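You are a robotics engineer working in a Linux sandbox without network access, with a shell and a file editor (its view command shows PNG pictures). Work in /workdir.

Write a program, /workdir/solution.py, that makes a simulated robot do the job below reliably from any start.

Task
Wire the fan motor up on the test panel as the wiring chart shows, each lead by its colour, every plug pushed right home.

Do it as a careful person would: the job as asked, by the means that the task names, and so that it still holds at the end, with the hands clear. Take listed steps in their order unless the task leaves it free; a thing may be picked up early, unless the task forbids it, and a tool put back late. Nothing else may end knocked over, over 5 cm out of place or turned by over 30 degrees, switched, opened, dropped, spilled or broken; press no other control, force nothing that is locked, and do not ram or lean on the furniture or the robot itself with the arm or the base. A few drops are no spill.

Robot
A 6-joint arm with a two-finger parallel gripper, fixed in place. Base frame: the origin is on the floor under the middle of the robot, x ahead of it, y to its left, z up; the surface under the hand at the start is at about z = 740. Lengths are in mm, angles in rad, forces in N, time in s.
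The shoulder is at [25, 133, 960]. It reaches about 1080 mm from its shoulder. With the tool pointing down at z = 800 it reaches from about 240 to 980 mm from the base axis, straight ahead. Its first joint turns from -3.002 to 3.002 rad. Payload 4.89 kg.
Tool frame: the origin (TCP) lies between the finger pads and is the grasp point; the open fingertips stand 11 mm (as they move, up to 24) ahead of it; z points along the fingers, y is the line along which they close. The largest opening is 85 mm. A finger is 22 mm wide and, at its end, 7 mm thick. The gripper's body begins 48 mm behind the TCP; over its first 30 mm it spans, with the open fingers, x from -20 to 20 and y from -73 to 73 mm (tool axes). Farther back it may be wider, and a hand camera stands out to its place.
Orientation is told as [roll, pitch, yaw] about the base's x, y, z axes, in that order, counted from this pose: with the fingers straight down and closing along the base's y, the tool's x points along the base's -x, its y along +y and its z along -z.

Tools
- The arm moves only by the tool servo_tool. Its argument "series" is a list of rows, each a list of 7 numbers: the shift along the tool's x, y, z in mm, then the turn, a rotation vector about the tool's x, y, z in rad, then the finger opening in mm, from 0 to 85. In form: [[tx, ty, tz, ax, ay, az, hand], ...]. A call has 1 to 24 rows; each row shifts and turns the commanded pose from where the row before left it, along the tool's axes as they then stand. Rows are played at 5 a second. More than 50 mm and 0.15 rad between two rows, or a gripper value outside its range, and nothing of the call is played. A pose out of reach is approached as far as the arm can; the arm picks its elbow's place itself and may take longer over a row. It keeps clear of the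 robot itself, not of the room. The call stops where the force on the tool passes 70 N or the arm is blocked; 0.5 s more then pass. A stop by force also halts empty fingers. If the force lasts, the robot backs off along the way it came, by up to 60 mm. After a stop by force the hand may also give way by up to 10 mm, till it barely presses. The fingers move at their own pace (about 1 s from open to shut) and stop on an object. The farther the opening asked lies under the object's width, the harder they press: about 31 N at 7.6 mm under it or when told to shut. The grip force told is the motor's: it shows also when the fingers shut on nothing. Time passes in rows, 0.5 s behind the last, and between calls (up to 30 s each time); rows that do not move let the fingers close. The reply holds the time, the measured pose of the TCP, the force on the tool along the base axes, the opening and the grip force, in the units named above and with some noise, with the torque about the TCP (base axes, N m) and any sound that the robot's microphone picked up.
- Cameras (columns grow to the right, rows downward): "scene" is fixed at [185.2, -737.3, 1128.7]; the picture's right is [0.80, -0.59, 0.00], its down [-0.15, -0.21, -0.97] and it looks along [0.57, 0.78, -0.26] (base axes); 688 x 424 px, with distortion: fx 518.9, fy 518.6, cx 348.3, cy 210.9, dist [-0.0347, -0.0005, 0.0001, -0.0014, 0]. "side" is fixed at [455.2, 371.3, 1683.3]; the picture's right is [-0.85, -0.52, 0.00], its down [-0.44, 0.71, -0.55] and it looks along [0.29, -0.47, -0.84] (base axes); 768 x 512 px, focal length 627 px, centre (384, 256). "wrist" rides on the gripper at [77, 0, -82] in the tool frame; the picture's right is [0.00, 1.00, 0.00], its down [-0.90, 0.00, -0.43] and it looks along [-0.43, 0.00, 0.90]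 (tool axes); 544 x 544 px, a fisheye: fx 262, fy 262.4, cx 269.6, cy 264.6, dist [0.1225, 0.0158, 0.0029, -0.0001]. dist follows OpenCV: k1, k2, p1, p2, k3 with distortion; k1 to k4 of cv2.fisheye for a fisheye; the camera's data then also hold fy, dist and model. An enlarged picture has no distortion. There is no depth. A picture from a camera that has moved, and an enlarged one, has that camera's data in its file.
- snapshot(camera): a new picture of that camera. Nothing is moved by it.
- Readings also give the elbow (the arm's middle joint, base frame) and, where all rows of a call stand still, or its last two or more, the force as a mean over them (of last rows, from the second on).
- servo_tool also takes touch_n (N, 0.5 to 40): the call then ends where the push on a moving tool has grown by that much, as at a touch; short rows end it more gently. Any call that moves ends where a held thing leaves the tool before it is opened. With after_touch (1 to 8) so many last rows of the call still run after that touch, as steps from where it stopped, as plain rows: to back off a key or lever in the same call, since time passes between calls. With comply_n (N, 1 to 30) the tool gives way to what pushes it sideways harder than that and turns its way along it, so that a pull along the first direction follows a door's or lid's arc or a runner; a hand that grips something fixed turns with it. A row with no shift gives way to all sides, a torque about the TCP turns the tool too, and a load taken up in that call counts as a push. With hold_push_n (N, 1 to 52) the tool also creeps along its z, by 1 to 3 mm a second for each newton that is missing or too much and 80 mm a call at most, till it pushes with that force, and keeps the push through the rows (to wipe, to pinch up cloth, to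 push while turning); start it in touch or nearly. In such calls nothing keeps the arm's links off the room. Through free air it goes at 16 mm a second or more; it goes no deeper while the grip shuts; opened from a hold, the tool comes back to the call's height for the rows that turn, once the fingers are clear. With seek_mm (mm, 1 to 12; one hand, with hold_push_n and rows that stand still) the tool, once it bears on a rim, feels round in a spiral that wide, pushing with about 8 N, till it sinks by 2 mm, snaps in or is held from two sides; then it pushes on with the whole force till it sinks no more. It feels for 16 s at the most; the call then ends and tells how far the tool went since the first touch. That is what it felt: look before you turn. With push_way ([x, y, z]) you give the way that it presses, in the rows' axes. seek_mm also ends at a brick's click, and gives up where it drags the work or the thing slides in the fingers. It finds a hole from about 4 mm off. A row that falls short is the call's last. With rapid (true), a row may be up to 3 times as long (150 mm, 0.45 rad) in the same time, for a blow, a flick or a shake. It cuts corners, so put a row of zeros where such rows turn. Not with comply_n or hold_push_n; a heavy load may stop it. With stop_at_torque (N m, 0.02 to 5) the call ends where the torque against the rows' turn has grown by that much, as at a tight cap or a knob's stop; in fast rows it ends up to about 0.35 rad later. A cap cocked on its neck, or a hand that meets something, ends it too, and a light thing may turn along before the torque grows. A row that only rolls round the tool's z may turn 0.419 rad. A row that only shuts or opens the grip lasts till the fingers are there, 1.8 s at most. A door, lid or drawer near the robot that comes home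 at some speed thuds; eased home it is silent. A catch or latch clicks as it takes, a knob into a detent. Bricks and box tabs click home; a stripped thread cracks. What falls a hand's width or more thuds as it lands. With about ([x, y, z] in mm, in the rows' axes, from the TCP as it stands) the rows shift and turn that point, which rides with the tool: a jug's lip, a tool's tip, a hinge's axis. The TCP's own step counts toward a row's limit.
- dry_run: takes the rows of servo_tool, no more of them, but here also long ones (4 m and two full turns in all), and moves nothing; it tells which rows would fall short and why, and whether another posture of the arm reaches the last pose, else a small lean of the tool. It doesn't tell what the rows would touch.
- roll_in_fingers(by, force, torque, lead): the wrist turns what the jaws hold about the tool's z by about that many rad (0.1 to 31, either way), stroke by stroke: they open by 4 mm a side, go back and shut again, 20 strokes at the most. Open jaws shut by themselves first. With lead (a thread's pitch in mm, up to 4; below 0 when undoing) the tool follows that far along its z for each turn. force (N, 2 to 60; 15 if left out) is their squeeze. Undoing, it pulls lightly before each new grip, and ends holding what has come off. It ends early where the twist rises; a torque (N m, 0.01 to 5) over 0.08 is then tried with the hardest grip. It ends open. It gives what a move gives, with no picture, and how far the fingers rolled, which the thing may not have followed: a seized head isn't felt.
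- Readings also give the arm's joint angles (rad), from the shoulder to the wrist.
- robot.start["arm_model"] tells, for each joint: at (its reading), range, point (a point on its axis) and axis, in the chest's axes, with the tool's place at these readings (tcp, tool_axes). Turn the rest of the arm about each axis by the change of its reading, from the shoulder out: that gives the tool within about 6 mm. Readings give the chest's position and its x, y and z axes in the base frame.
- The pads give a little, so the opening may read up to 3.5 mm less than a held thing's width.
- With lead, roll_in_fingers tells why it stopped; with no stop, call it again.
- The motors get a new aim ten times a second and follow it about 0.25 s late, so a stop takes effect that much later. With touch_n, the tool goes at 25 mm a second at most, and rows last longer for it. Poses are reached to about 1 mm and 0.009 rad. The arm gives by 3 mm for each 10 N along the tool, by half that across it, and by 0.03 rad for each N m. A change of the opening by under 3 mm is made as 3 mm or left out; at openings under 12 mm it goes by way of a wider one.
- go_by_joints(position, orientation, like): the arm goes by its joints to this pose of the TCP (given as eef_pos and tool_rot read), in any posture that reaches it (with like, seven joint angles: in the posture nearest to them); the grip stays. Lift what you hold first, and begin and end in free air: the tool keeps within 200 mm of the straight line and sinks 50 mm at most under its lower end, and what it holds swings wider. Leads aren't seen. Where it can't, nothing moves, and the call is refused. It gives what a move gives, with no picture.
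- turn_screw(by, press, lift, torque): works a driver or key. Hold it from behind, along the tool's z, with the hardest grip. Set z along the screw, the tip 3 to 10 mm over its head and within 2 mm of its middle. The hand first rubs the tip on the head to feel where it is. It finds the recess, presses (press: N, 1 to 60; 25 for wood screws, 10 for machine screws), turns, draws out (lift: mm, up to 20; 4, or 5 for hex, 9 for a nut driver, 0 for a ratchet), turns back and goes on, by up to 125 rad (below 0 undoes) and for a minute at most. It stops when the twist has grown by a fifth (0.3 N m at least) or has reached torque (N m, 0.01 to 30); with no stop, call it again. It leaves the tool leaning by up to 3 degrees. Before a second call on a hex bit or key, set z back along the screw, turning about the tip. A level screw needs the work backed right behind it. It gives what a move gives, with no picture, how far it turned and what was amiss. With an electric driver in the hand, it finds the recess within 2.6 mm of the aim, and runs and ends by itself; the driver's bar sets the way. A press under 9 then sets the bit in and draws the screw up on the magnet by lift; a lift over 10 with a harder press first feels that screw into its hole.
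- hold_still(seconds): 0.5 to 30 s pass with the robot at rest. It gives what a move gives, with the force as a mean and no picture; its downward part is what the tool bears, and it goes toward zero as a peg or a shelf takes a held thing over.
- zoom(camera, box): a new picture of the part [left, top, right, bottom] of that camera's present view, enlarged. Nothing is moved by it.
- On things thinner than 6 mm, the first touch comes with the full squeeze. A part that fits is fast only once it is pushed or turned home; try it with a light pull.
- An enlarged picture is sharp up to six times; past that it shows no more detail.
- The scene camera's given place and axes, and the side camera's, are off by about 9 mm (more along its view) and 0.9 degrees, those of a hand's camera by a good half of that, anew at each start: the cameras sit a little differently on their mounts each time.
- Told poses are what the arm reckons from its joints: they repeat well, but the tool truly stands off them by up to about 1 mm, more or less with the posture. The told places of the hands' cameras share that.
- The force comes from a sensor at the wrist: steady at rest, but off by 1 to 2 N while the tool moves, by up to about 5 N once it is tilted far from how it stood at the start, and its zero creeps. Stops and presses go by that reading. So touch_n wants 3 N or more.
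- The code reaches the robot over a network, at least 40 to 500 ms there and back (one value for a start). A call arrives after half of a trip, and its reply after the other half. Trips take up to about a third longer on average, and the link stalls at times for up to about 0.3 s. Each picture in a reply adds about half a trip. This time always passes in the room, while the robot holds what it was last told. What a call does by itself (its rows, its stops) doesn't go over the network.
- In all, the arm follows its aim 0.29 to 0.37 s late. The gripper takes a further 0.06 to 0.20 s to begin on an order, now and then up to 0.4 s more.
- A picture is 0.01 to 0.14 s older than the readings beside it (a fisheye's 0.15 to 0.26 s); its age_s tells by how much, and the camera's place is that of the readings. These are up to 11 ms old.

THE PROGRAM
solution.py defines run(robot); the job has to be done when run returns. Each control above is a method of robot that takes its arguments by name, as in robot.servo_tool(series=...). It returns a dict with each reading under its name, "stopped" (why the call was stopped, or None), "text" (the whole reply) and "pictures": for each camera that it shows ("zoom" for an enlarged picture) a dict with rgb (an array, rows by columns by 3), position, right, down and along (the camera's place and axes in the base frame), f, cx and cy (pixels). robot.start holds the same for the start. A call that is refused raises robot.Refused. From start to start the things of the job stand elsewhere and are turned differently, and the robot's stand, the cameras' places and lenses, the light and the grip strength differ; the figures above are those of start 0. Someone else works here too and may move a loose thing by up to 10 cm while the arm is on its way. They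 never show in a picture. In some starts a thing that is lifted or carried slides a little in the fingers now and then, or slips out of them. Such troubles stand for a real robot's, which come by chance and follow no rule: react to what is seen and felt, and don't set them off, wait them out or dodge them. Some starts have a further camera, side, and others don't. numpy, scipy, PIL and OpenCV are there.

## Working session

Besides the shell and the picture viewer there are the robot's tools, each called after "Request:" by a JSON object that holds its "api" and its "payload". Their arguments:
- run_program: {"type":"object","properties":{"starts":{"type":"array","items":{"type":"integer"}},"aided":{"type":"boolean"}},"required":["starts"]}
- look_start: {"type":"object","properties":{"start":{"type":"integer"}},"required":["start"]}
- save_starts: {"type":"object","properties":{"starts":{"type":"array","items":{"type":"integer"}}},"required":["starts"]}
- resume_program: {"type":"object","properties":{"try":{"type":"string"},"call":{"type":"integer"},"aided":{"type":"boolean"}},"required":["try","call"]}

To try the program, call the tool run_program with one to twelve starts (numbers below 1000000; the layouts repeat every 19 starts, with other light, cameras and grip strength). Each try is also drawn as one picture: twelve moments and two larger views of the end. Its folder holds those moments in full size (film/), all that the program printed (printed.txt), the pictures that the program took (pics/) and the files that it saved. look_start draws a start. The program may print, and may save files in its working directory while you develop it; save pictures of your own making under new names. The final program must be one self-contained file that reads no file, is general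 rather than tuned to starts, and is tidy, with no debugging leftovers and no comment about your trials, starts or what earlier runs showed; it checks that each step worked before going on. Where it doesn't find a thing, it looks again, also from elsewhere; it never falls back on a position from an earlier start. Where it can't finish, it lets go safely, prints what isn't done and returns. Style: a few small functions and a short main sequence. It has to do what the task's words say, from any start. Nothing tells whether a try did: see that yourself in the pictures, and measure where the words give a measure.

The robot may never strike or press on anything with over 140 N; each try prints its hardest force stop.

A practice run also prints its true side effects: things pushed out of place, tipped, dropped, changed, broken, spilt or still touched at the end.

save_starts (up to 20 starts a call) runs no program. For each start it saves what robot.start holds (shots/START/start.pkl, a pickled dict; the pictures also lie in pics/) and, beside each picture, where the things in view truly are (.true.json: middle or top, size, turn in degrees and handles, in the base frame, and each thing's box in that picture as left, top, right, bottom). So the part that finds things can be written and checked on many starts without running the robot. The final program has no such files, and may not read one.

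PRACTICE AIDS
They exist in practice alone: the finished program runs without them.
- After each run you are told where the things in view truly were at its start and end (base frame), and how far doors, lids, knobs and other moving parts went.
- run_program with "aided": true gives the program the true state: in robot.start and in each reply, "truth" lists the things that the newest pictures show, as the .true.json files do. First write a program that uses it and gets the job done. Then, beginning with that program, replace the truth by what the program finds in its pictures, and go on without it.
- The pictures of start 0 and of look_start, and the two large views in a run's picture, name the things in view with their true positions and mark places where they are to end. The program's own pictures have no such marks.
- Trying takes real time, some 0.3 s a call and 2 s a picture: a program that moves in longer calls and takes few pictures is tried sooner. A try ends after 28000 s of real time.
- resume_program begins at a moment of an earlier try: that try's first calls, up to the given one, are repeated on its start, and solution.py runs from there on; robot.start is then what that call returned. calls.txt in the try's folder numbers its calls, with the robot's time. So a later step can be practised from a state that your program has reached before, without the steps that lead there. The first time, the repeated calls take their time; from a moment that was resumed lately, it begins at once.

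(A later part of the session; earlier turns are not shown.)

Request:
{"api": "run_program", "payload": {"starts": [1000,1001,1002,1003,1004,1005,1006,1007,1008,1009,1010,1011]}}

```text
start 1000: the program ran to its end; ended at 743 s after 410 calls; force stops 0; side effects: none; picture: runs/018_start1000/film.png
truly, at the start (base frame, mm): red test lead middle [551.0, 121.0, 743.0]; red plug middle [657.0, 189.0, 747.0], turned -85.0 degrees; red plug middle [668.0, 73.0, 747.0], turned -85.0 degrees; yellow test lead middle [598.0, -206.0, 743.0]; yellow plug middle [712.0, -153.0, 747.0], turned -93.0 degrees; yellow plug middle [707.0, -269.0, 747.0], turned -93.0 degrees; blue test lead middle [497.0, 314.0, 743.0]; blue plug middle [599.0, 388.0, 747.0], turned -82.0 degrees; blue plug middle [616.0, 273.0, 747.0], turned -82.0 degrees; black test lead middle [590.0, 1.0, 743.0]; black plug middle [712.0, 32.0, 747.0], turned -103.0 degrees; black plug middle [686.0, -81.0, 747.0], turned -103.0 degrees; wide washer middle [610.0, -387.0, 757.0], turned -90.0 degrees; wide washer middle [610.0, -463.0, 757.0], turned -90.0 degrees; wing nut middle [670.0, -387.0, 757.0], turned -105.0 degrees; wing nut middle [670.0, -463.0, 757.0], turned -75.0 degrees
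truly, at the end (base frame, mm): red test lead middle [639.0, 184.0, 757.0]; red plug middle [749.0, 245.0, 776.0], turned -90.0 degrees; red plug middle [749.0, 126.0, 776.0], turned -90.0 degrees; yellow test lead middle [642.0, -3.0, 758.0]; yellow plug middle [749.0, 80.0, 776.0], turned -90.0 degrees; yellow plug middle [749.0, -85.0, 776.0], turned -90.0 degrees; blue test lead middle [642.0, -47.0, 759.0]; blue plug middle [749.0, 34.0, 776.0], turned -90.0 degrees; blue plug middle [749.0, -131.0, 776.0], turned -90.0 degrees; black test lead middle [651.0, 78.0, 759.0]; black plug middle [749.0, 195.0, 776.0], turned -90.0 degrees; black plug middle [749.0, -39.0, 776.0], turned -90.0 degrees; wiring chart middle [921.0, 219.0, 873.0], turned -91.0 degrees

start 1001: the program ran to its end; ended at 1033 s after 492 calls; force stops 0; side effects: none; picture: runs/018_start1001/film.png
truly, at the start (base frame, mm): red test lead middle [659.0, -184.0, 745.0]; red plug middle [727.0, -71.0, 747.0], turned -50.0 degrees; red plug middle [775.0, -167.0, 747.0], turned -52.0 degrees; yellow test lead middle [654.0, -309.0, 743.0]; yellow plug middle [775.0, -269.0, 747.0], turned -99.0 degrees; yellow plug middle [756.0, -384.0, 747.0], turned -99.0 degrees; blue test lead middle [621.0, 106.0, 743.0]; blue plug middle [677.0, 219.0, 747.0], turned -54.0 degrees; blue plug middle [745.0, 125.0, 747.0], turned -54.0 degrees; black test lead middle [649.0, -167.0, 743.0]; black plug middle [766.0, -116.0, 747.0], turned -93.0 degrees; black plug middle [756.0, -234.0, 747.0], turned -98.0 degrees
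truly, at the end (base frame, mm): red test lead middle [741.0, 42.0, 756.0]; red plug middle [849.0, 95.0, 776.0], turned -90.0 degrees; red plug middle [849.0, -24.0, 776.0], turned -90.0 degrees; yellow test lead middle [742.0, -152.0, 758.0]; yellow plug middle [849.0, -70.0, 776.0], turned -90.0 degrees; yellow plug middle [849.0, -235.0, 776.0], turned -90.0 degrees; blue test lead middle [742.0, -197.0, 758.0]; blue plug middle [849.0, -116.0, 776.0], turned -90.0 degrees; blue plug middle [849.0, -281.0, 776.0], turned -90.0 degrees; black test lead middle [751.0, -71.0, 758.0]; black plug middle [849.0, 45.0, 776.0], turned -90.0 degrees; black plug middle [849.0, -189.0, 776.0], turned -90.0 degrees; wiring chart middle [1014.0, 55.0, 873.0], turned -90.0 degrees

start 1002: the program ran to its end; ended at 741 s after 389 calls; force stops 0; side effects: none; picture: runs/018_start1002/film.png
truly, at the start (base frame, mm): red test lead middle [565.0, 62.0, 743.0]; red plug middle [685.0, 99.0, 747.0], turned -100.0 degrees; red plug middle [665.0, -15.0, 747.0], turned -100.0 degrees; yellow test lead middle [498.0, -264.0, 743.0]; yellow plug middle [618.0, -224.0, 747.0], turned -99.0 degrees; yellow plug middle [600.0, -339.0, 747.0], turned -99.0 degrees; blue test lead middle [630.0, 295.0, 743.0]; blue plug middle [756.0, 291.0, 747.0], turned -119.0 degrees; blue plug middle [700.0, 190.0, 747.0], turned -119.0 degrees; black test lead middle [561.0, -145.0, 743.0]; black plug middle [664.0, -72.0, 747.0], turned -82.0 degrees; black plug middle [681.0, -187.0, 747.0], turned -82.0 degrees
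truly, at the end (base frame, mm): red test lead middle [639.0, 84.0, 757.0]; red plug middle [749.0, 145.0, 776.0], turned -90.0 degrees; red plug middle [749.0, 26.0, 776.0], turned -90.0 degrees; yellow test lead middle [642.0, -102.0, 757.0]; yellow plug middle [749.0, -20.0, 776.0], turned -90.0 degrees; yellow plug middle [749.0, -185.0, 776.0], turned -90.0 degrees; blue test lead middle [642.0, -149.0, 758.0]; blue plug middle [749.0, -66.0, 776.0], turned -90.0 degrees; blue plug middle [749.0, -231.0, 776.0], turned -90.0 degrees; black test lead middle [651.0, -22.0, 759.0]; black plug middle [749.0, 95.0, 776.0], turned -90.0 degrees; black plug middle [749.0, -139.0, 776.0], turned -90.0 degrees; wiring chart middle [918.0, 129.0, 873.0], turned -89.0 degrees

start 1003: the program ran to its end; ended at 787 s after 414 calls; force stops 0; side effects: none; picture: runs/018_start1003/film.png
truly, at the start (base frame, mm): red test lead middle [534.0, 170.0, 743.0]; red plug middle [640.0, 239.0, 747.0], turned -84.0 degrees; red plug middle [652.0, 124.0, 747.0], turned -84.0 degrees; yellow test lead middle [570.0, -105.0, 743.0]; yellow plug middle [696.0, -96.0, 747.0], turned -113.0 degrees; yellow plug middle [650.0, -202.0, 747.0], turned -113.0 degrees; blue test lead middle [532.0, 343.0, 743.0]; blue plug middle [615.0, 438.0, 747.0], turned -69.0 degrees; blue plug middle [658.0, 330.0, 747.0], turned -69.0 degrees; black test lead middle [574.0, 14.0, 743.0]; black plug middle [684.0, 75.0, 747.0], turned -88.0 degrees; black plug middle [688.0, -41.0, 747.0], turned -89.0 degrees; wide washer middle [610.0, -337.0, 757.0], turned -90.0 degrees; wing nut middle [670.0, -337.0, 757.0], turned -105.0 degrees; wide washer middle [610.0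, -413.0, 757.0], turned -90.0 degrees; brass bush middle [735.0, -337.0, 757.0], turned -90.0 degrees
truly, at the end (base frame, mm): red test lead middle [639.0, 234.0, 757.0]; red plug middle [749.0, 295.0, 776.0], turned -90.0 degrees; red plug middle [749.0, 176.0, 776.0], turned -90.0 degrees; yellow test lead middle [642.0, 47.0, 757.0]; yellow plug middle [749.0, 130.0, 776.0], turned -90.0 degrees; yellow plug middle [749.0, -35.0, 776.0], turned -90.0 degrees; blue test lead middle [642.0, 2.0, 759.0]; blue plug middle [749.0, 84.0, 776.0], turned -90.0 degrees; blue plug middle [749.0, -81.0, 776.0], turned -90.0 degrees; black test lead middle [651.0, 128.0, 759.0]; black plug middle [749.0, 245.0, 776.0], turned -90.0 degrees; black plug middle [749.0, 11.0, 776.0], turned -90.0 degrees; wiring chart middle [917.0, 255.0, 873.0], turned -88.0 degrees

start 1004: the program ran to its end; ended at 1020 s after 476 calls; force stops 0; side effects: none; picture: runs/018_start1004/film.png
truly, at the start (base frame, mm): red test lead middle [558.0, 82.0, 745.0]; red plug middle [682.0, 97.0, 747.0], turned -108.0 degrees; red plug middle [644.0, -11.0, 747.0], turned -110.0 degrees; yellow test lead middle [585.0, -282.0, 743.0]; yellow plug middle [704.0, -241.0, 747.0], turned -98.0 degrees; yellow plug middle [687.0, -356.0, 747.0], turned -98.0 degrees; blue test lead middle [565.0, 203.0, 745.0]; blue plug middle [636.0, 309.0, 747.0], turned -63.0 degrees; blue plug middle [689.0, 207.0, 747.0], turned -61.0 degrees; black test lead middle [580.0, 17.0, 743.0]; black plug middle [702.0, 52.0, 747.0], turned -101.0 degrees; black plug middle [679.0, -62.0, 747.0], turned -101.0 degrees
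truly, at the end (base frame, mm): red test lead middle [639.0, 84.0, 757.0]; red plug middle [749.0, 145.0, 776.0], turned -90.0 degrees; red plug middle [749.0, 26.0, 776.0], turned -90.0 degrees; yellow test lead middle [642.0, -103.0, 758.0]; yellow plug middle [749.0, -20.0, 776.0], turned -90.0 degrees; yellow plug middle [749.0, -185.0, 776.0], turned -90.0 degrees; blue test lead middle [642.0, -149.0, 759.0]; blue plug middle [749.0, -66.0, 776.0], turned -90.0 degrees; blue plug middle [749.0, -231.0, 776.0], turned -90.0 degrees; black test lead middle [651.0, -22.0, 760.0]; black plug middle [749.0, 95.0, 776.0], turned -90.0 degrees; black plug middle [749.0, -139.0, 776.0], turned -90.0 degrees; wiring chart middle [915.0, 137.0, 873.0], turned -91.0 degrees

start 1005: the program ran to its end; ended at 833 s after 430 calls; force stops 0; side effects: none; picture: runs/018_start1005/film.png
truly, at the start (base frame, mm): red test lead middle [670.0, -104.0, 743.0]; red plug middle [747.0, -2.0, 747.0], turned -66.0 degrees; red plug middle [795.0, -107.0, 747.0], turned -64.0 degrees; yellow test lead middle [674.0, -392.0, 743.0]; yellow plug middle [730.0, -281.0, 747.0], turned -53.0 degrees; yellow plug middle [801.0, -374.0, 747.0], turned -53.0 degrees; blue test lead middle [738.0, 281.0, 743.0]; blue plug middle [842.0, 353.0, 747.0], turned -83.0 degrees; blue plug middle [857.0, 237.0, 747.0], turned -83.0 degrees; black test lead middle [693.0, -104.0, 744.0]; black plug middle [814.0, -62.0, 747.0], turned -100.0 degrees; black plug middle [793.0, -189.0, 747.0], turned -103.0 degrees
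truly, at the end (base frame, mm): red test lead middle [739.0, 87.0, 757.0]; red plug middle [849.0, 145.0, 776.0], turned -90.0 degrees; red plug middle [849.0, 26.0, 776.0], turned -90.0 degrees; yellow test lead middle [743.0, -96.0, 759.0]; yellow plug middle [849.0, -20.0, 776.0], turned -90.0 degrees; yellow plug middle [849.0, -185.0, 776.0], turned -90.0 degrees; blue test lead middle [741.0, -147.0, 759.0]; blue plug middle [849.0, -66.0, 776.0], turned -90.0 degrees; blue plug middle [849.0, -231.0, 776.0], turned -91.0 degrees; black test lead middle [752.0, -22.0, 760.0]; black plug middle [849.0, 95.0, 776.0], turned -90.0 degrees; black plug middle [849.0, -139.0, 776.0], turned -90.0 degrees; wiring chart middle [1016.0, 108.0, 873.0], turned -89.0 degrees

start 1006: the program ran to its end; ended at 881 s after 434 calls; force stops 0; side effects: none; picture: runs/018_start1006/film.png
truly, at the start (base frame, mm): red test lead middle [574.0, 175.0, 743.0]; red plug middle [699.0, 193.0, 747.0], turned -109.0 degrees; red plug middle [661.0, 83.0, 747.0], turned -109.0 degrees; yellow test lead middle [582.0, -132.0, 743.0]; yellow plug middle [673.0, -44.0, 747.0], turned -73.0 degrees; yellow plug middle [706.0, -155.0, 747.0], turned -73.0 degrees; blue test lead middle [534.0, 368.0, 743.0]; blue plug middle [658.0, 390.0, 747.0], turned -107.0 degrees; blue plug middle [624.0, 279.0, 747.0], turned -107.0 degrees; black test lead middle [548.0, 110.0, 744.0]; black plug middle [673.0, 131.0, 747.0], turned -108.0 degrees; black plug middle [637.0, 20.0, 747.0], turned -108.0 degrees; wide washer middle [610.0, -387.0, 757.0], turned -90.0 degrees; wing nut middle [670.0, -387.0, 757.0], turned -105.0 degrees
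truly, at the end (base frame, mm): red test lead middle [639.0, 185.0, 758.0]; red plug middle [750.0, 245.0, 776.0], turned -90.0 degrees; red plug middle [749.0, 126.0, 776.0], turned -90.0 degrees; yellow test lead middle [642.0, -1.0, 757.0]; yellow plug middle [749.0, 80.0, 776.0], turned -90.0 degrees; yellow plug middle [749.0, -85.0, 776.0], turned -90.0 degrees; blue test lead middle [642.0, -47.0, 759.0]; blue plug middle [749.0, 34.0, 776.0], turned -90.0 degrees; blue plug middle [749.0, -131.0, 776.0], turned -90.0 degrees; black test lead middle [652.0, 78.0, 759.0]; black plug middle [749.0, 195.0, 776.0], turned -90.0 degrees; black plug middle [749.0, -39.0, 776.0], turned -90.0 degrees; wiring chart middle [911.0, 203.0, 873.0], turned -90.0 degrees

start 1007: the program ran to its end; ended at 819 s after 429 calls; force stops 0; side effects: none; picture: runs/018_start1007/film.png
truly, at the start (base frame, mm): red test lead middle [645.0, -66.0, 744.0]; red plug middle [757.0, -4.0, 747.0], turned -91.0 degrees; red plug middle [757.0, -132.0, 747.0], turned -93.0 degrees; yellow test lead middle [708.0, -357.0, 743.0]; yellow plug middle [792.0, -262.0, 747.0], turned -69.0 degrees; yellow plug middle [834.0, -371.0, 747.0], turned -69.0 degrees; blue test lead middle [682.0, 60.0, 743.0]; blue plug middle [741.0, 171.0, 747.0], turned -57.0 degrees; blue plug middle [807.0, 77.0, 747.0], turned -54.0 degrees; black test lead middle [688.0, -154.0, 744.0]; black plug middle [786.0, -73.0, 747.0], turned -78.0 degrees; black plug middle [810.0, -187.0, 747.0], turned -78.0 degrees
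truly, at the end (base frame, mm): red test lead middle [739.0, 87.0, 757.0]; red plug middle [849.0, 145.0, 776.0], turned -90.0 degrees; red plug middle [849.0, 26.0, 776.0], turned -90.0 degrees; yellow test lead middle [742.0, -102.0, 757.0]; yellow plug middle [849.0, -20.0, 776.0], turned -90.0 degrees; yellow plug middle [849.0, -185.0, 776.0], turned -90.0 degrees; blue test lead middle [741.0, -148.0, 758.0]; blue plug middle [849.0, -66.0, 776.0], turned -90.0 degrees; blue plug middle [849.0, -231.0, 776.0], turned -90.0 degrees; black test lead middle [751.0, -21.0, 760.0]; black plug middle [849.0, 95.0, 776.0], turned -90.0 degrees; black plug middle [849.0, -139.0, 776.0], turned -90.0 degrees; wiring chart middle [1014.0, 105.0, 873.0], turned -90.0 degrees

start 1008: the program ran to its end; ended at 825 s after 410 calls; force stops 0; side effects: none; picture: runs/018_start1008/film.png
truly, at the start (base frame, mm): red test lead middle [586.0, 192.0, 743.0]; red plug middle [701.0, 246.0, 747.0], turned -92.0 degrees; red plug middle [696.0, 130.0, 747.0], turned -92.0 degrees; yellow test lead middle [488.0, -51.0, 743.0]; yellow plug middle [590.0, 23.0, 747.0], turned -81.0 degrees; yellow plug middle [608.0, -91.0, 747.0], turned -81.0 degrees; blue test lead middle [509.0, 385.0, 743.0]; blue plug middle [632.0, 415.0, 747.0], turned -103.0 degrees; blue plug middle [605.0, 302.0, 747.0], turned -103.0 degrees; black test lead middle [587.0, 47.0, 743.0]; black plug middle [705.0, 91.0, 747.0], turned -97.0 degrees; black plug middle [692.0, -24.0, 747.0], turned -97.0 degrees
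truly, at the end (base frame, mm): red test lead middle [639.0, 235.0, 757.0]; red plug middle [749.0, 295.0, 776.0], turned -90.0 degrees; red plug middle [749.0, 176.0, 776.0], turned -90.0 degrees; yellow test lead middle [642.0, 49.0, 757.0]; yellow plug middle [749.0, 130.0, 776.0], turned -90.0 degrees; yellow plug middle [749.0, -35.0, 776.0], turned -90.0 degrees; blue test lead middle [642.0, 2.0, 758.0]; blue plug middle [749.0, 84.0, 776.0], turned -90.0 degrees; blue plug middle [749.0, -81.0, 776.0], turned -90.0 degrees; black test lead middle [652.0, 129.0, 759.0]; black plug middle [749.0, 245.0, 776.0], turned -90.0 degrees; black plug middle [749.0, 11.0, 776.0], turned -90.0 degrees; wiring chart middle [915.0, 267.0, 873.0], turned -91.0 degrees

start 1009: the program ran to its end; ended at 779 s after 409 calls; force stops 0; side effects: none; picture: runs/018_start1009/film.png
truly, at the start (base frame, mm): red test lead middle [704.0, 229.0, 743.0]; red plug middle [816.0, 288.0, 747.0], turned -90.0 degrees; red plug middle [816.0, 172.0, 747.0], turned -90.0 degrees; yellow test lead middle [669.0, -90.0, 744.0]; yellow plug middle [794.0, -109.0, 747.0], turned -126.0 degrees; yellow plug middle [726.0, -202.0, 747.0], turned -126.0 degrees; blue test lead middle [572.0, 260.0, 743.0]; blue plug middle [662.0, 348.0, 747.0], turned -73.0 degrees; blue plug middle [696.0, 237.0, 747.0], turned -74.0 degrees; black test lead middle [643.0, 6.0, 743.0]; black plug middle [751.0, 76.0, 747.0], turned -84.0 degrees; black plug middle [757.0, -41.0, 747.0], turned -80.0 degrees
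truly, at the end (base frame, mm): red test lead middle [739.0, 235.0, 757.0]; red plug middle [849.0, 295.0, 776.0], turned -90.0 degrees; red plug middle [849.0, 176.0, 776.0], turned -90.0 degrees; yellow test lead middle [742.0, 46.0, 757.0]; yellow plug middle [849.0, 130.0, 776.0], turned -90.0 degrees; yellow plug middle [849.0, -35.0, 776.0], turned -90.0 degrees; blue test lead middle [742.0, 4.0, 758.0]; blue plug middle [849.0, 84.0, 776.0], turned -90.0 degrees; blue plug middle [849.0, -81.0, 776.0], turned -90.0 degrees; black test lead middle [751.0, 128.0, 759.0]; black plug middle [849.0, 245.0, 776.0], turned -90.0 degrees; black plug middle [849.0, 11.0, 776.0], turned -90.0 degrees; wiring chart middle [1013.0, 274.0, 873.0], turned -90.0 degrees

start 1010: the program ran to its end; ended at 708 s after 415 calls; force stops 0; side effects: none; picture: runs/018_start1010/film.png
truly, at the start (base frame, mm): red test lead middle [551.0, 136.0, 743.0]; red plug middle [643.0, 223.0, 747.0], turned -74.0 degrees; red plug middle [675.0, 111.0, 747.0], turned -74.0 degrees; yellow test lead middle [615.0, -247.0, 743.0]; yellow plug middle [715.0, -170.0, 747.0], turned -80.0 degrees; yellow plug middle [735.0, -285.0, 747.0], turned -80.0 degrees; blue test lead middle [616.0, 409.0, 743.0]; blue plug middle [742.0, 401.0, 747.0], turned -121.0 degrees; blue plug middle [683.0, 301.0, 747.0], turned -121.0 degrees; black test lead middle [551.0, -49.0, 743.0]; black plug middle [623.0, 55.0, 747.0], turned -62.0 degrees; black plug middle [678.0, -47.0, 747.0], turned -62.0 degrees
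truly, at the end (base frame, mm): red test lead middle [639.0, 185.0, 757.0]; red plug middle [749.0, 245.0, 776.0], turned -90.0 degrees; red plug middle [749.0, 126.0, 776.0], turned -90.0 degrees; yellow test lead middle [668.0, 22.0, 768.0]; yellow plug middle [749.0, -85.0, 776.0], turned -90.0 degrees; yellow plug middle [749.0, 80.0, 776.0], turned 90.0 degrees; blue test lead middle [642.0, -47.0, 762.0]; blue plug middle [749.0, 34.0, 776.0], turned -90.0 degrees; blue plug middle [749.0, -131.0, 776.0], turned -90.0 degrees; black test lead middle [652.0, 79.0, 758.0]; black plug middle [749.0, 195.0, 776.0], turned -90.0 degrees; black plug middle [749.0, -39.0, 776.0], turned -90.0 degrees; wiring chart middle [914.0, 205.0, 873.0], turned -90.0 degrees

start 1011: the program ran to its end; ended at 789 s after 414 calls; force stops 0; side effects: none; picture: runs/018_start1011/film.png
truly, at the start (base frame, mm): red test lead middle [613.0, 140.0, 743.0]; red plug middle [732.0, 182.0, 747.0], turned -98.0 degrees; red plug middle [717.0, 67.0, 747.0], turned -98.0 degrees; yellow test lead middle [610.0, -207.0, 743.0]; yellow plug middle [735.0, -186.0, 747.0], turned -108.0 degrees; yellow plug middle [699.0, -296.0, 747.0], turned -108.0 degrees; blue test lead middle [677.0, 281.0, 743.0]; blue plug middle [753.0, 382.0, 747.0], turned -64.0 degrees; blue plug middle [803.0, 277.0, 747.0], turned -64.0 degrees; black test lead middle [629.0, -82.0, 743.0]; black plug middle [722.0, 3.0, 747.0], turned -75.0 degrees; black plug middle [752.0, -109.0, 747.0], turned -75.0 degrees
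truly, at the end (base frame, mm): red test lead middle [689.0, 134.0, 757.0]; red plug middle [799.0, 195.0, 776.0], turned -90.0 degrees; red plug middle [799.0, 76.0, 776.0], turned -90.0 degrees; yellow test lead middle [692.0, -52.0, 757.0]; yellow plug middle [799.0, 30.0, 776.0], turned -90.0 degrees; yellow plug middle [799.0, -135.0, 776.0], turned -90.0 degrees; blue test lead middle [692.0, -99.0, 759.0]; blue plug middle [799.0, -16.0, 776.0], turned -90.0 degrees; blue plug middle [799.0, -181.0, 776.0], turned -90.0 degrees; black test lead middle [701.0, 29.0, 760.0]; black plug middle [799.0, 145.0, 776.0], turned -90.0 degrees; black plug middle [799.0, -89.0, 776.0], turned -90.0 degrees; wiring chart middle [962.0, 197.0, 873.0], turned -90.0 degrees
```

```bash
cd /workdir; wc -c runs/018_*/printed.txt | tail -13; ls runs/018_start1010/film; ls runs/018_start1010/pics | tail -12
```

```text
0 runs/018_start1000/printed.txt
0 runs/018_start1001/printed.txt
0 runs/018_start1002/printed.txt
0 runs/018_start1003/printed.txt
0 runs/018_start1004/printed.txt
0 runs/018_start1005/printed.txt
0 runs/018_start1006/printed.txt
0 runs/018_start1007/printed.txt
0 runs/018_start1008/printed.txt
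0 runs/018_start1009/printed.txt
0 runs/018_start1010/printed.txt
0 runs/018_start1011/printed.txt
0 total
00_0s.png
01_26s.png
02_66s.png
03_89s.png
04_119s.png
05_150s.png
06_214s.png
07_266s.png
08_346s.png
09_429s.png
10_630s.png
11_708s.png
446_zoom.json
446_zoom.png
449_zoom.json
449_zoom.png
452_zoom.json
452_zoom.png
455_zoom.json
455_zoom.png
459_zoom.json
459_zoom.png
462_zoom.json
462_zoom.png
```

View /workdir/runs/018_start1010/film.png

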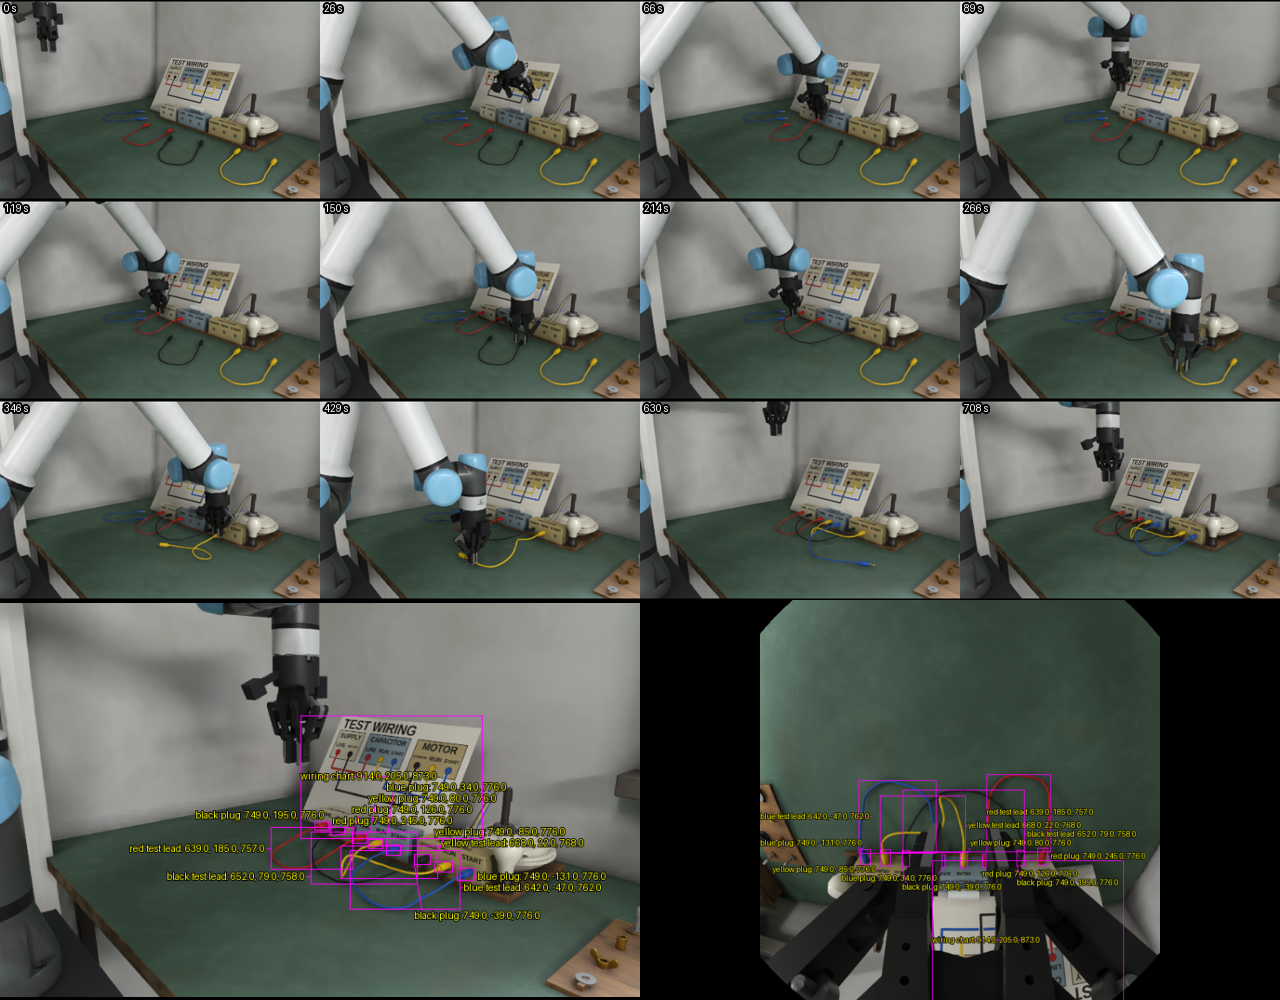

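```bash
cd /workdir; python3 - <<'E'
import glob,cv2,numpy as np
rows=[]
for st in (1010,1001,1006,1004):
    fs=sorted(glob.glob(f'runs/018_start{st}/pics/*_zoom.png'),key=lambda f:int(f.split('/')[-1].split('_')[0]))[-8:]
    ims=[cv2.imread(f) for f in fs]
    ims=[cv2.resize(i[len(i)//6:-len(i)//4,len(i)//3:-len(i)//3],(170,298)) for i in ims]
    rows.append(np.hstack(ims))
cv2.imwrite('tmp/a.png',np.vstack(rows))
E
```

```text
(no output)
```

View /workdir/tmp/a.png

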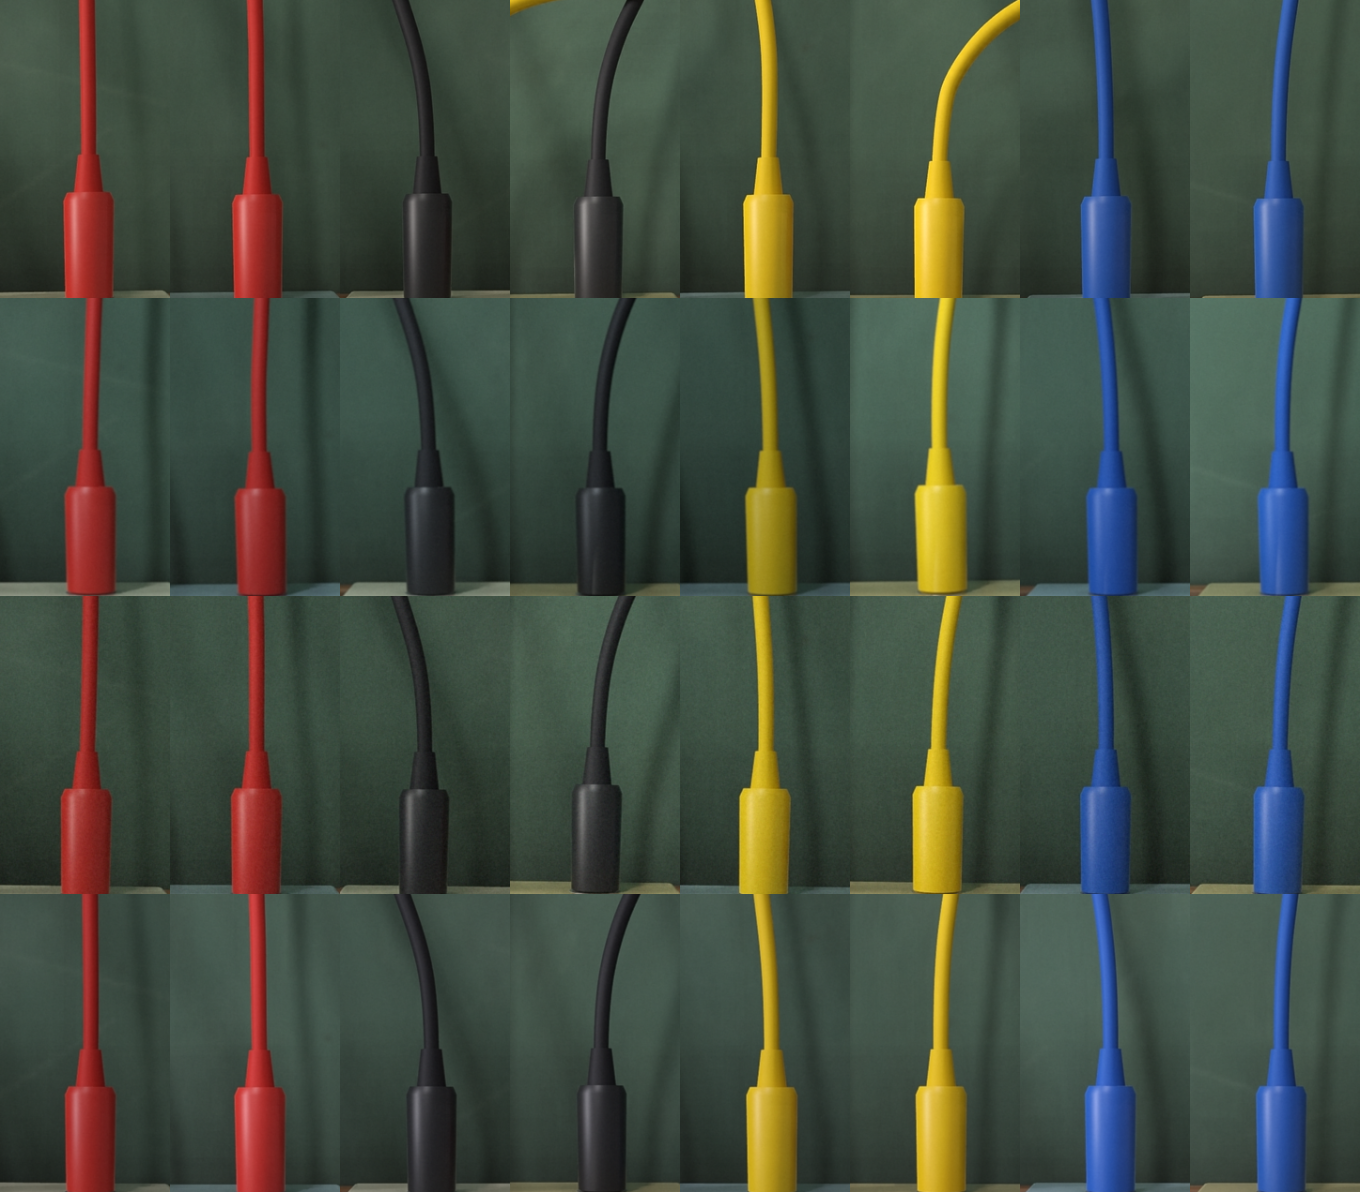

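Request:
{"api": "run_program", "payload": {"starts": [1012,1013,1014,1015,1016,1017,1018,52310,77777,123456,654321,999983]}}

```text
start 1012: the program ran to its end; ended at 1025 s after 886 calls; force stops 0; side effects: none; picture: runs/019_start1012/film.png
truly, at the start (base frame, mm): red test lead middle [606.0, 203.0, 744.0]; red plug middle [735.0, 247.0, 747.0], turned -91.0 degrees; red plug middle [702.0, 142.0, 747.0], turned -90.0 degrees; yellow test lead middle [571.0, -101.0, 743.0]; yellow plug middle [694.0, -72.0, 747.0], turned -104.0 degrees; yellow plug middle [666.0, -185.0, 747.0], turned -104.0 degrees; blue test lead middle [738.0, 517.0, 743.0]; blue plug middle [864.0, 531.0, 747.0], turned -111.0 degrees; blue plug middle [822.0, 423.0, 747.0], turned -111.0 degrees; black test lead middle [627.0, 182.0, 743.0]; black plug middle [755.0, 195.0, 747.0], turned -111.0 degrees; black plug middle [704.0, 81.0, 747.0], turned -113.0 degrees
truly, at the end (base frame, mm): red test lead middle [689.0, 234.0, 757.0]; red plug middle [799.0, 295.0, 776.0], turned -90.0 degrees; red plug middle [799.0, 176.0, 776.0], turned -90.0 degrees; yellow test lead middle [692.0, 51.0, 757.0]; yellow plug middle [799.0, 130.0, 776.0], turned -90.0 degrees; yellow plug middle [799.0, -35.0, 776.0], turned -90.0 degrees; blue test lead middle [601.0, 155.0, 744.0]; blue plug middle [672.0, 113.0, 758.0], turned -156.0 degrees; blue plug middle [683.0, 46.0, 747.0], turned -129.0 degrees; black test lead middle [701.0, 129.0, 758.0]; black plug middle [799.0, 245.0, 776.0], turned -90.0 degrees; black plug middle [799.0, 11.0, 776.0], turned -90.0 degrees; wiring chart middle [969.0, 275.0, 873.0], turned -91.0 degrees
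Not done: no plug is home in socket 5 from the left.
Not done: no plug is home in socket 8 from the left.

start 1013: the program ran to its end; ended at 860 s after 439 calls; force stops 0; side effects: none; picture: runs/019_start1013/film.png
truly, at the start (base frame, mm): red test lead middle [570.0, 68.0, 743.0]; red plug middle [628.0, 180.0, 747.0], turned -55.0 degrees; red plug middle [695.0, 85.0, 747.0], turned -55.0 degrees; yellow test lead middle [616.0, -293.0, 743.0]; yellow plug middle [679.0, -186.0, 747.0], turned -55.0 degrees; yellow plug middle [745.0, -281.0, 747.0], turned -55.0 degrees; blue test lead middle [523.0, 310.0, 743.0]; blue plug middle [635.0, 368.0, 747.0], turned -90.0 degrees; blue plug middle [635.0, 252.0, 747.0], turned -90.0 degrees; black test lead middle [567.0, -19.0, 744.0]; black plug middle [684.0, 20.0, 747.0], turned -99.0 degrees; black plug middle [672.0, -96.0, 747.0], turned -100.0 degrees
truly, at the end (base frame, mm): red test lead middle [639.0, 184.0, 757.0]; red plug middle [749.0, 245.0, 776.0], turned -90.0 degrees; red plug middle [749.0, 126.0, 776.0], turned -90.0 degrees; yellow test lead middle [642.0, 2.0, 758.0]; yellow plug middle [749.0, 80.0, 776.0], turned -90.0 degrees; yellow plug middle [749.0, -85.0, 776.0], turned -90.0 degrees; blue test lead middle [642.0, -47.0, 759.0]; blue plug middle [749.0, 34.0, 776.0], turned -90.0 degrees; blue plug middle [749.0, -131.0, 776.0], turned -90.0 degrees; black test lead middle [651.0, 79.0, 759.0]; black plug middle [749.0, 195.0, 776.0], turned -90.0 degrees; black plug middle [749.0, -39.0, 776.0], turned -90.0 degrees; wiring chart middle [914.0, 205.0, 873.0], turned -90.0 degrees

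start 1014: the program ran to its end; ended at 802 s after 421 calls; force stops 0; side effects: none; picture: runs/019_start1014/film.png
truly, at the start (base frame, mm): red test lead middle [625.0, -6.0, 744.0]; red plug middle [739.0, 47.0, 747.0], turned -92.0 degrees; red plug middle [735.0, -69.0, 747.0], turned -93.0 degrees; yellow test lead middle [693.0, -315.0, 743.0]; yellow plug middle [793.0, -239.0, 747.0], turned -80.0 degrees; yellow plug middle [813.0, -353.0, 747.0], turned -80.0 degrees; blue test lead middle [652.0, 336.0, 743.0]; blue plug middle [779.0, 337.0, 747.0], turned -117.0 degrees; blue plug middle [726.0, 234.0, 747.0], turned -117.0 degrees; black test lead middle [695.0, -68.0, 743.0]; black plug middle [809.0, -14.0, 747.0], turned -92.0 degrees; black plug middle [805.0, -130.0, 747.0], turned -92.0 degrees
truly, at the end (base frame, mm): red test lead middle [739.0, 135.0, 757.0]; red plug middle [849.0, 195.0, 776.0], turned -90.0 degrees; red plug middle [849.0, 76.0, 776.0], turned -90.0 degrees; yellow test lead middle [742.0, -51.0, 757.0]; yellow plug middle [849.0, 30.0, 776.0], turned -90.0 degrees; yellow plug middle [849.0, -135.0, 776.0], turned -90.0 degrees; blue test lead middle [742.0, -99.0, 759.0]; blue plug middle [849.0, -16.0, 776.0], turned -91.0 degrees; blue plug middle [849.0, -181.0, 776.0], turned -90.0 degrees; black test lead middle [751.0, 28.0, 759.0]; black plug middle [849.0, 145.0, 776.0], turned -90.0 degrees; black plug middle [849.0, -89.0, 776.0], turned -90.0 degrees; wiring chart middle [1013.0, 163.0, 873.0], turned -88.0 degrees

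start 1015: the program ran to its end; ended at 912 s after 459 calls; force stops 0; side effects: none; picture: runs/019_start1015/film.png
truly, at the start (base frame, mm): red test lead middle [570.0, 174.0, 743.0]; red plug middle [699.0, 221.0, 747.0], turned -115.0 degrees; red plug middle [650.0, 116.0, 747.0], turned -115.0 degrees; yellow test lead middle [505.0, -115.0, 744.0]; yellow plug middle [597.0, -29.0, 747.0], turned -74.0 degrees; yellow plug middle [629.0, -141.0, 747.0], turned -75.0 degrees; blue test lead middle [454.0, 241.0, 743.0]; blue plug middle [573.0, 285.0, 747.0], turned -97.0 degrees; blue plug middle [559.0, 170.0, 747.0], turned -97.0 degrees; black test lead middle [584.0, -136.0, 743.0]; black plug middle [679.0, -53.0, 747.0], turned -76.0 degrees; black plug middle [707.0, -165.0, 747.0], turned -76.0 degrees
truly, at the end (base frame, mm): red test lead middle [654.0, 148.0, 758.0]; red plug middle [749.0, 245.0, 776.0], turned -91.0 degrees; red plug middle [749.0, 126.0, 776.0], turned -90.0 degrees; yellow test lead middle [642.0, -2.0, 757.0]; yellow plug middle [749.0, 80.0, 776.0], turned -90.0 degrees; yellow plug middle [749.0, -85.0, 776.0], turned -90.0 degrees; blue test lead middle [641.0, -48.0, 759.0]; blue plug middle [749.0, 34.0, 776.0], turned -90.0 degrees; blue plug middle [749.0, -131.0, 776.0], turned -90.0 degrees; black test lead middle [652.0, 79.0, 758.0]; black plug middle [749.0, 195.0, 776.0], turned -90.0 degrees; black plug middle [749.0, -39.0, 776.0], turned -90.0 degrees; wiring chart middle [919.0, 199.0, 873.0], turned -90.0 degrees

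start 1016: the program ran to its end; ended at 718 s after 388 calls; force stops 0; side effects: none; picture: runs/019_start1016/film.png
truly, at the start (base frame, mm): red test lead middle [538.0, 169.0, 743.0]; red plug middle [663.0, 184.0, 747.0], turned -111.0 degrees; red plug middle [622.0, 75.0, 747.0], turned -111.0 degrees; yellow test lead middle [504.0, -223.0, 743.0]; yellow plug middle [571.0, -116.0, 747.0], turned -59.0 degrees; yellow plug middle [630.0, -216.0, 747.0], turned -59.0 degrees; blue test lead middle [667.0, 449.0, 743.0]; blue plug middle [794.0, 459.0, 747.0], turned -113.0 degrees; blue plug middle [748.0, 352.0, 747.0], turned -113.0 degrees; black test lead middle [564.0, -43.0, 743.0]; black plug middle [681.0, 5.0, 747.0], turned -95.0 degrees; black plug middle [671.0, -111.0, 747.0], turned -95.0 degrees
truly, at the end (base frame, mm): red test lead middle [639.0, 184.0, 757.0]; red plug middle [749.0, 245.0, 776.0], turned -90.0 degrees; red plug middle [749.0, 126.0, 776.0], turned -90.0 degrees; yellow test lead middle [642.0, -2.0, 757.0]; yellow plug middle [749.0, 80.0, 776.0], turned -90.0 degrees; yellow plug middle [749.0, -85.0, 776.0], turned -90.0 degrees; blue test lead middle [642.0, -48.0, 758.0]; blue plug middle [749.0, 34.0, 776.0], turned -90.0 degrees; blue plug middle [749.0, -131.0, 776.0], turned -90.0 degrees; black test lead middle [651.0, 79.0, 759.0]; black plug middle [749.0, 195.0, 776.0], turned -90.0 degrees; black plug middle [749.0, -39.0, 776.0], turned -90.0 degrees; wiring chart middle [914.0, 205.0, 873.0], turned -90.0 degrees

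start 1017: the program ran to its end; ended at 799 s after 413 calls; force stops 0; side effects: none; picture: runs/019_start1017/film.png
truly, at the start (base frame, mm): red test lead middle [652.0, 118.0, 743.0]; red plug middle [777.0, 133.0, 747.0], turned -110.0 degrees; red plug middle [737.0, 24.0, 747.0], turned -110.0 degrees; yellow test lead middle [634.0, -350.0, 743.0]; yellow plug middle [722.0, -259.0, 747.0], turned -71.0 degrees; yellow plug middle [759.0, -369.0, 747.0], turned -71.0 degrees; blue test lead middle [750.0, 327.0, 743.0]; blue plug middle [874.0, 354.0, 747.0], turned -105.0 degrees; blue plug middle [843.0, 242.0, 747.0], turned -105.0 degrees; black test lead middle [670.0, -208.0, 743.0]; black plug middle [743.0, -104.0, 747.0], turned -62.0 degrees; black plug middle [797.0, -207.0, 747.0], turned -62.0 degrees
truly, at the end (base frame, mm): red test lead middle [739.0, 85.0, 757.0]; red plug middle [849.0, 145.0, 776.0], turned -90.0 degrees; red plug middle [849.0, 26.0, 776.0], turned -90.0 degrees; yellow test lead middle [742.0, -101.0, 757.0]; yellow plug middle [849.0, -20.0, 776.0], turned -90.0 degrees; yellow plug middle [849.0, -185.0, 776.0], turned -90.0 degrees; blue test lead middle [742.0, -146.0, 758.0]; blue plug middle [849.0, -66.0, 776.0], turned -90.0 degrees; blue plug middle [849.0, -231.0, 776.0], turned -91.0 degrees; black test lead middle [752.0, -21.0, 759.0]; black plug middle [849.0, 95.0, 776.0], turned -90.0 degrees; black plug middle [849.0, -139.0, 776.0], turned -90.0 degrees; wiring chart middle [1021.0, 119.0, 873.0], turned -90.0 degrees

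start 1018: the program ran to its end; ended at 1014 s after 515 calls; force stops 0; side effects: none; picture: runs/019_start1018/film.png
truly, at the start (base frame, mm): red test lead middle [547.0, 65.0, 744.0]; red plug middle [628.0, 164.0, 747.0], turned -69.0 degrees; red plug middle [671.0, 56.0, 747.0], turned -65.0 degrees; yellow test lead middle [577.0, -304.0, 743.0]; yellow plug middle [684.0, -237.0, 747.0], turned -85.0 degrees; yellow plug middle [693.0, -352.0, 747.0], turned -85.0 degrees; blue test lead middle [573.0, 174.0, 745.0]; blue plug middle [668.0, 275.0, 747.0], turned -68.0 degrees; blue plug middle [685.0, 161.0, 747.0], turned -61.0 degrees; black test lead middle [583.0, 57.0, 745.0]; black plug middle [701.0, 104.0, 747.0], turned -94.0 degrees; black plug middle [688.0, -9.0, 747.0], turned -95.0 degrees
truly, at the end (base frame, mm): red test lead middle [639.0, 135.0, 758.0]; red plug middle [749.0, 195.0, 776.0], turned -90.0 degrees; red plug middle [749.0, 76.0, 776.0], turned -90.0 degrees; yellow test lead middle [642.0, -53.0, 757.0]; yellow plug middle [749.0, 30.0, 776.0], turned -90.0 degrees; yellow plug middle [749.0, -135.0, 776.0], turned -90.0 degrees; blue test lead middle [641.0, -99.0, 758.0]; blue plug middle [749.0, -16.0, 776.0], turned -89.0 degrees; blue plug middle [749.0, -181.0, 776.0], turned -90.0 degrees; black test lead middle [651.0, 28.0, 760.0]; black plug middle [749.0, 145.0, 776.0], turned -89.0 degrees; black plug middle [749.0, -89.0, 776.0], turned -90.0 degrees; wiring chart middle [917.0, 160.0, 873.0], turned -89.0 degrees

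start 52310: the program ran to its end; ended at 759 s after 430 calls; force stops 0; side effects: none; picture: runs/019_start52310/film.png
truly, at the start (base frame, mm): red test lead middle [551.0, 136.0, 743.0]; red plug middle [643.0, 223.0, 747.0], turned -74.0 degrees; red plug middle [675.0, 111.0, 747.0], turned -74.0 degrees; yellow test lead middle [615.0, -247.0, 743.0]; yellow plug middle [715.0, -170.0, 747.0], turned -80.0 degrees; yellow plug middle [735.0, -285.0, 747.0], turned -80.0 degrees; blue test lead middle [616.0, 409.0, 743.0]; blue plug middle [742.0, 401.0, 747.0], turned -121.0 degrees; blue plug middle [683.0, 301.0, 747.0], turned -121.0 degrees; black test lead middle [551.0, -49.0, 743.0]; black plug middle [623.0, 55.0, 747.0], turned -62.0 degrees; black plug middle [678.0, -47.0, 747.0], turned -62.0 degrees; wiring chart middle [914.0, 205.0, 873.0], turned -90.0 degrees
truly, at the end (base frame, mm): red test lead middle [639.0, 185.0, 757.0]; red plug middle [749.0, 245.0, 776.0], turned -90.0 degrees; red plug middle [749.0, 126.0, 776.0], turned -90.0 degrees; yellow test lead middle [644.0, -6.0, 761.0]; yellow plug middle [749.0, -85.0, 776.0], turned 90.0 degrees; yellow plug middle [749.0, 80.0, 776.0], turned 90.0 degrees; blue test lead middle [642.0, -46.0, 758.0]; blue plug middle [749.0, 34.0, 776.0], turned -90.0 degrees; blue plug middle [749.0, -131.0, 776.0], turned -90.0 degrees; black test lead middle [651.0, 78.0, 760.0]; black plug middle [749.0, 195.0, 776.0], turned -90.0 degrees; black plug middle [749.0, -39.0, 776.0], turned -90.0 degrees; wiring chart middle [914.0, 205.0, 873.0], turned -90.0 degrees

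start 77777: the program ran to its end; ended at 789 s after 409 calls; force stops 0; side effects: none; picture: runs/019_start77777/film.png
truly, at the start (base frame, mm): red test lead middle [652.0, 118.0, 743.0]; red plug middle [777.0, 133.0, 747.0], turned -110.0 degrees; red plug middle [737.0, 24.0, 747.0], turned -110.0 degrees; yellow test lead middle [634.0, -350.0, 743.0]; yellow plug middle [722.0, -259.0, 747.0], turned -71.0 degrees; yellow plug middle [759.0, -369.0, 747.0], turned -71.0 degrees; blue test lead middle [750.0, 327.0, 743.0]; blue plug middle [874.0, 354.0, 747.0], turned -105.0 degrees; blue plug middle [843.0, 242.0, 747.0], turned -105.0 degrees; black test lead middle [670.0, -208.0, 743.0]; black plug middle [743.0, -104.0, 747.0], turned -62.0 degrees; black plug middle [797.0, -207.0, 747.0], turned -62.0 degrees
truly, at the end (base frame, mm): red test lead middle [739.0, 84.0, 757.0]; red plug middle [849.0, 145.0, 776.0], turned -89.0 degrees; red plug middle [849.0, 26.0, 776.0], turned -90.0 degrees; yellow test lead middle [743.0, -102.0, 756.0]; yellow plug middle [849.0, -20.0, 776.0], turned -90.0 degrees; yellow plug middle [849.0, -185.0, 776.0], turned -90.0 degrees; blue test lead middle [742.0, -150.0, 758.0]; blue plug middle [849.0, -66.0, 776.0], turned -90.0 degrees; blue plug middle [849.0, -231.0, 776.0], turned -90.0 degrees; black test lead middle [752.0, -21.0, 758.0]; black plug middle [849.0, 95.0, 776.0], turned -90.0 degrees; black plug middle [849.0, -139.0, 776.0], turned -90.0 degrees; wiring chart middle [1021.0, 119.0, 873.0], turned -90.0 degrees

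start 123456: the program ran to its end; ended at 868 s after 449 calls; force stops 0; side effects: none; picture: runs/019_start123456/film.png
truly, at the start (base frame, mm): red test lead middle [659.0, -184.0, 745.0]; red plug middle [727.0, -71.0, 747.0], turned -50.0 degrees; red plug middle [775.0, -167.0, 747.0], turned -52.0 degrees; yellow test lead middle [654.0, -309.0, 743.0]; yellow plug middle [775.0, -269.0, 747.0], turned -99.0 degrees; yellow plug middle [756.0, -384.0, 747.0], turned -99.0 degrees; blue test lead middle [621.0, 106.0, 743.0]; blue plug middle [677.0, 219.0, 747.0], turned -54.0 degrees; blue plug middle [745.0, 125.0, 747.0], turned -54.0 degrees; black test lead middle [649.0, -167.0, 743.0]; black plug middle [766.0, -116.0, 747.0], turned -93.0 degrees; black plug middle [756.0, -234.0, 747.0], turned -98.0 degrees
truly, at the end (base frame, mm): red test lead middle [740.0, 40.0, 758.0]; red plug middle [849.0, 95.0, 776.0], turned -90.0 degrees; red plug middle [849.0, -24.0, 776.0], turned -90.0 degrees; yellow test lead middle [742.0, -151.0, 757.0]; yellow plug middle [849.0, -70.0, 776.0], turned -90.0 degrees; yellow plug middle [849.0, -235.0, 776.0], turned -90.0 degrees; blue test lead middle [742.0, -199.0, 758.0]; blue plug middle [849.0, -116.0, 776.0], turned -89.0 degrees; blue plug middle [849.0, -281.0, 776.0], turned -90.0 degrees; black test lead middle [751.0, -72.0, 759.0]; black plug middle [849.0, 45.0, 776.0], turned -90.0 degrees; black plug middle [849.0, -189.0, 776.0], turned -90.0 degrees; wiring chart middle [1014.0, 55.0, 873.0], turned -90.0 degrees

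start 654321: the program ran to its end; ended at 969 s after 504 calls; force stops 0; side effects: none; picture: runs/019_start654321/film.png
truly, at the start (base frame, mm): red test lead middle [574.0, 175.0, 743.0]; red plug middle [699.0, 193.0, 747.0], turned -109.0 degrees; red plug middle [661.0, 83.0, 747.0], turned -109.0 degrees; yellow test lead middle [582.0, -132.0, 743.0]; yellow plug middle [673.0, -44.0, 747.0], turned -73.0 degrees; yellow plug middle [706.0, -155.0, 747.0], turned -73.0 degrees; blue test lead middle [534.0, 368.0, 743.0]; blue plug middle [658.0, 390.0, 747.0], turned -107.0 degrees; blue plug middle [624.0, 279.0, 747.0], turned -107.0 degrees; black test lead middle [548.0, 110.0, 744.0]; black plug middle [673.0, 131.0, 747.0], turned -108.0 degrees; black plug middle [637.0, 20.0, 747.0], turned -108.0 degrees
truly, at the end (base frame, mm): red test lead middle [639.0, 184.0, 757.0]; red plug middle [749.0, 245.0, 776.0], turned -90.0 degrees; red plug middle [749.0, 126.0, 776.0], turned -90.0 degrees; yellow test lead middle [644.0, -11.0, 757.0]; yellow plug middle [749.0, 80.0, 776.0], turned -90.0 degrees; yellow plug middle [749.0, -85.0, 776.0], turned -90.0 degrees; blue test lead middle [643.0, -39.0, 762.0]; blue plug middle [749.0, -131.0, 776.0], turned 90.0 degrees; blue plug middle [749.0, 34.0, 776.0], turned 90.0 degrees; black test lead middle [651.0, 79.0, 758.0]; black plug middle [749.0, 195.0, 776.0], turned -90.0 degrees; black plug middle [749.0, -39.0, 776.0], turned -90.0 degrees; wiring chart middle [911.0, 203.0, 873.0], turned -90.0 degrees

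start 999983: the program ran to its end; ended at 937 s after 451 calls; force stops 0; side effects: none; picture: runs/019_start999983/film.png
truly, at the start (base frame, mm): red test lead middle [659.0, -184.0, 745.0]; red plug middle [727.0, -71.0, 747.0], turned -50.0 degrees; red plug middle [775.0, -167.0, 747.0], turned -52.0 degrees; yellow test lead middle [654.0, -309.0, 743.0]; yellow plug middle [775.0, -269.0, 747.0], turned -99.0 degrees; yellow plug middle [756.0, -384.0, 747.0], turned -99.0 degrees; blue test lead middle [621.0, 106.0, 743.0]; blue plug middle [677.0, 219.0, 747.0], turned -54.0 degrees; blue plug middle [745.0, 125.0, 747.0], turned -54.0 degrees; black test lead middle [649.0, -167.0, 743.0]; black plug middle [766.0, -116.0, 747.0], turned -93.0 degrees; black plug middle [756.0, -234.0, 747.0], turned -98.0 degrees
truly, at the end (base frame, mm): red test lead middle [741.0, 41.0, 758.0]; red plug middle [849.0, 95.0, 776.0], turned -90.0 degrees; red plug middle [849.0, -24.0, 776.0], turned -90.0 degrees; yellow test lead middle [742.0, -152.0, 758.0]; yellow plug middle [849.0, -70.0, 776.0], turned -90.0 degrees; yellow plug middle [849.0, -235.0, 776.0], turned -90.0 degrees; blue test lead middle [742.0, -199.0, 759.0]; blue plug middle [849.0, -116.0, 776.0], turned -90.0 degrees; blue plug middle [849.0, -281.0, 776.0], turned -90.0 degrees; black test lead middle [751.0, -71.0, 759.0]; black plug middle [849.0, 45.0, 776.0], turned -90.0 degrees; black plug middle [849.0, -189.0, 776.0], turned -91.0 degrees; wiring chart middle [1014.0, 55.0, 873.0], turned -90.0 degrees
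```

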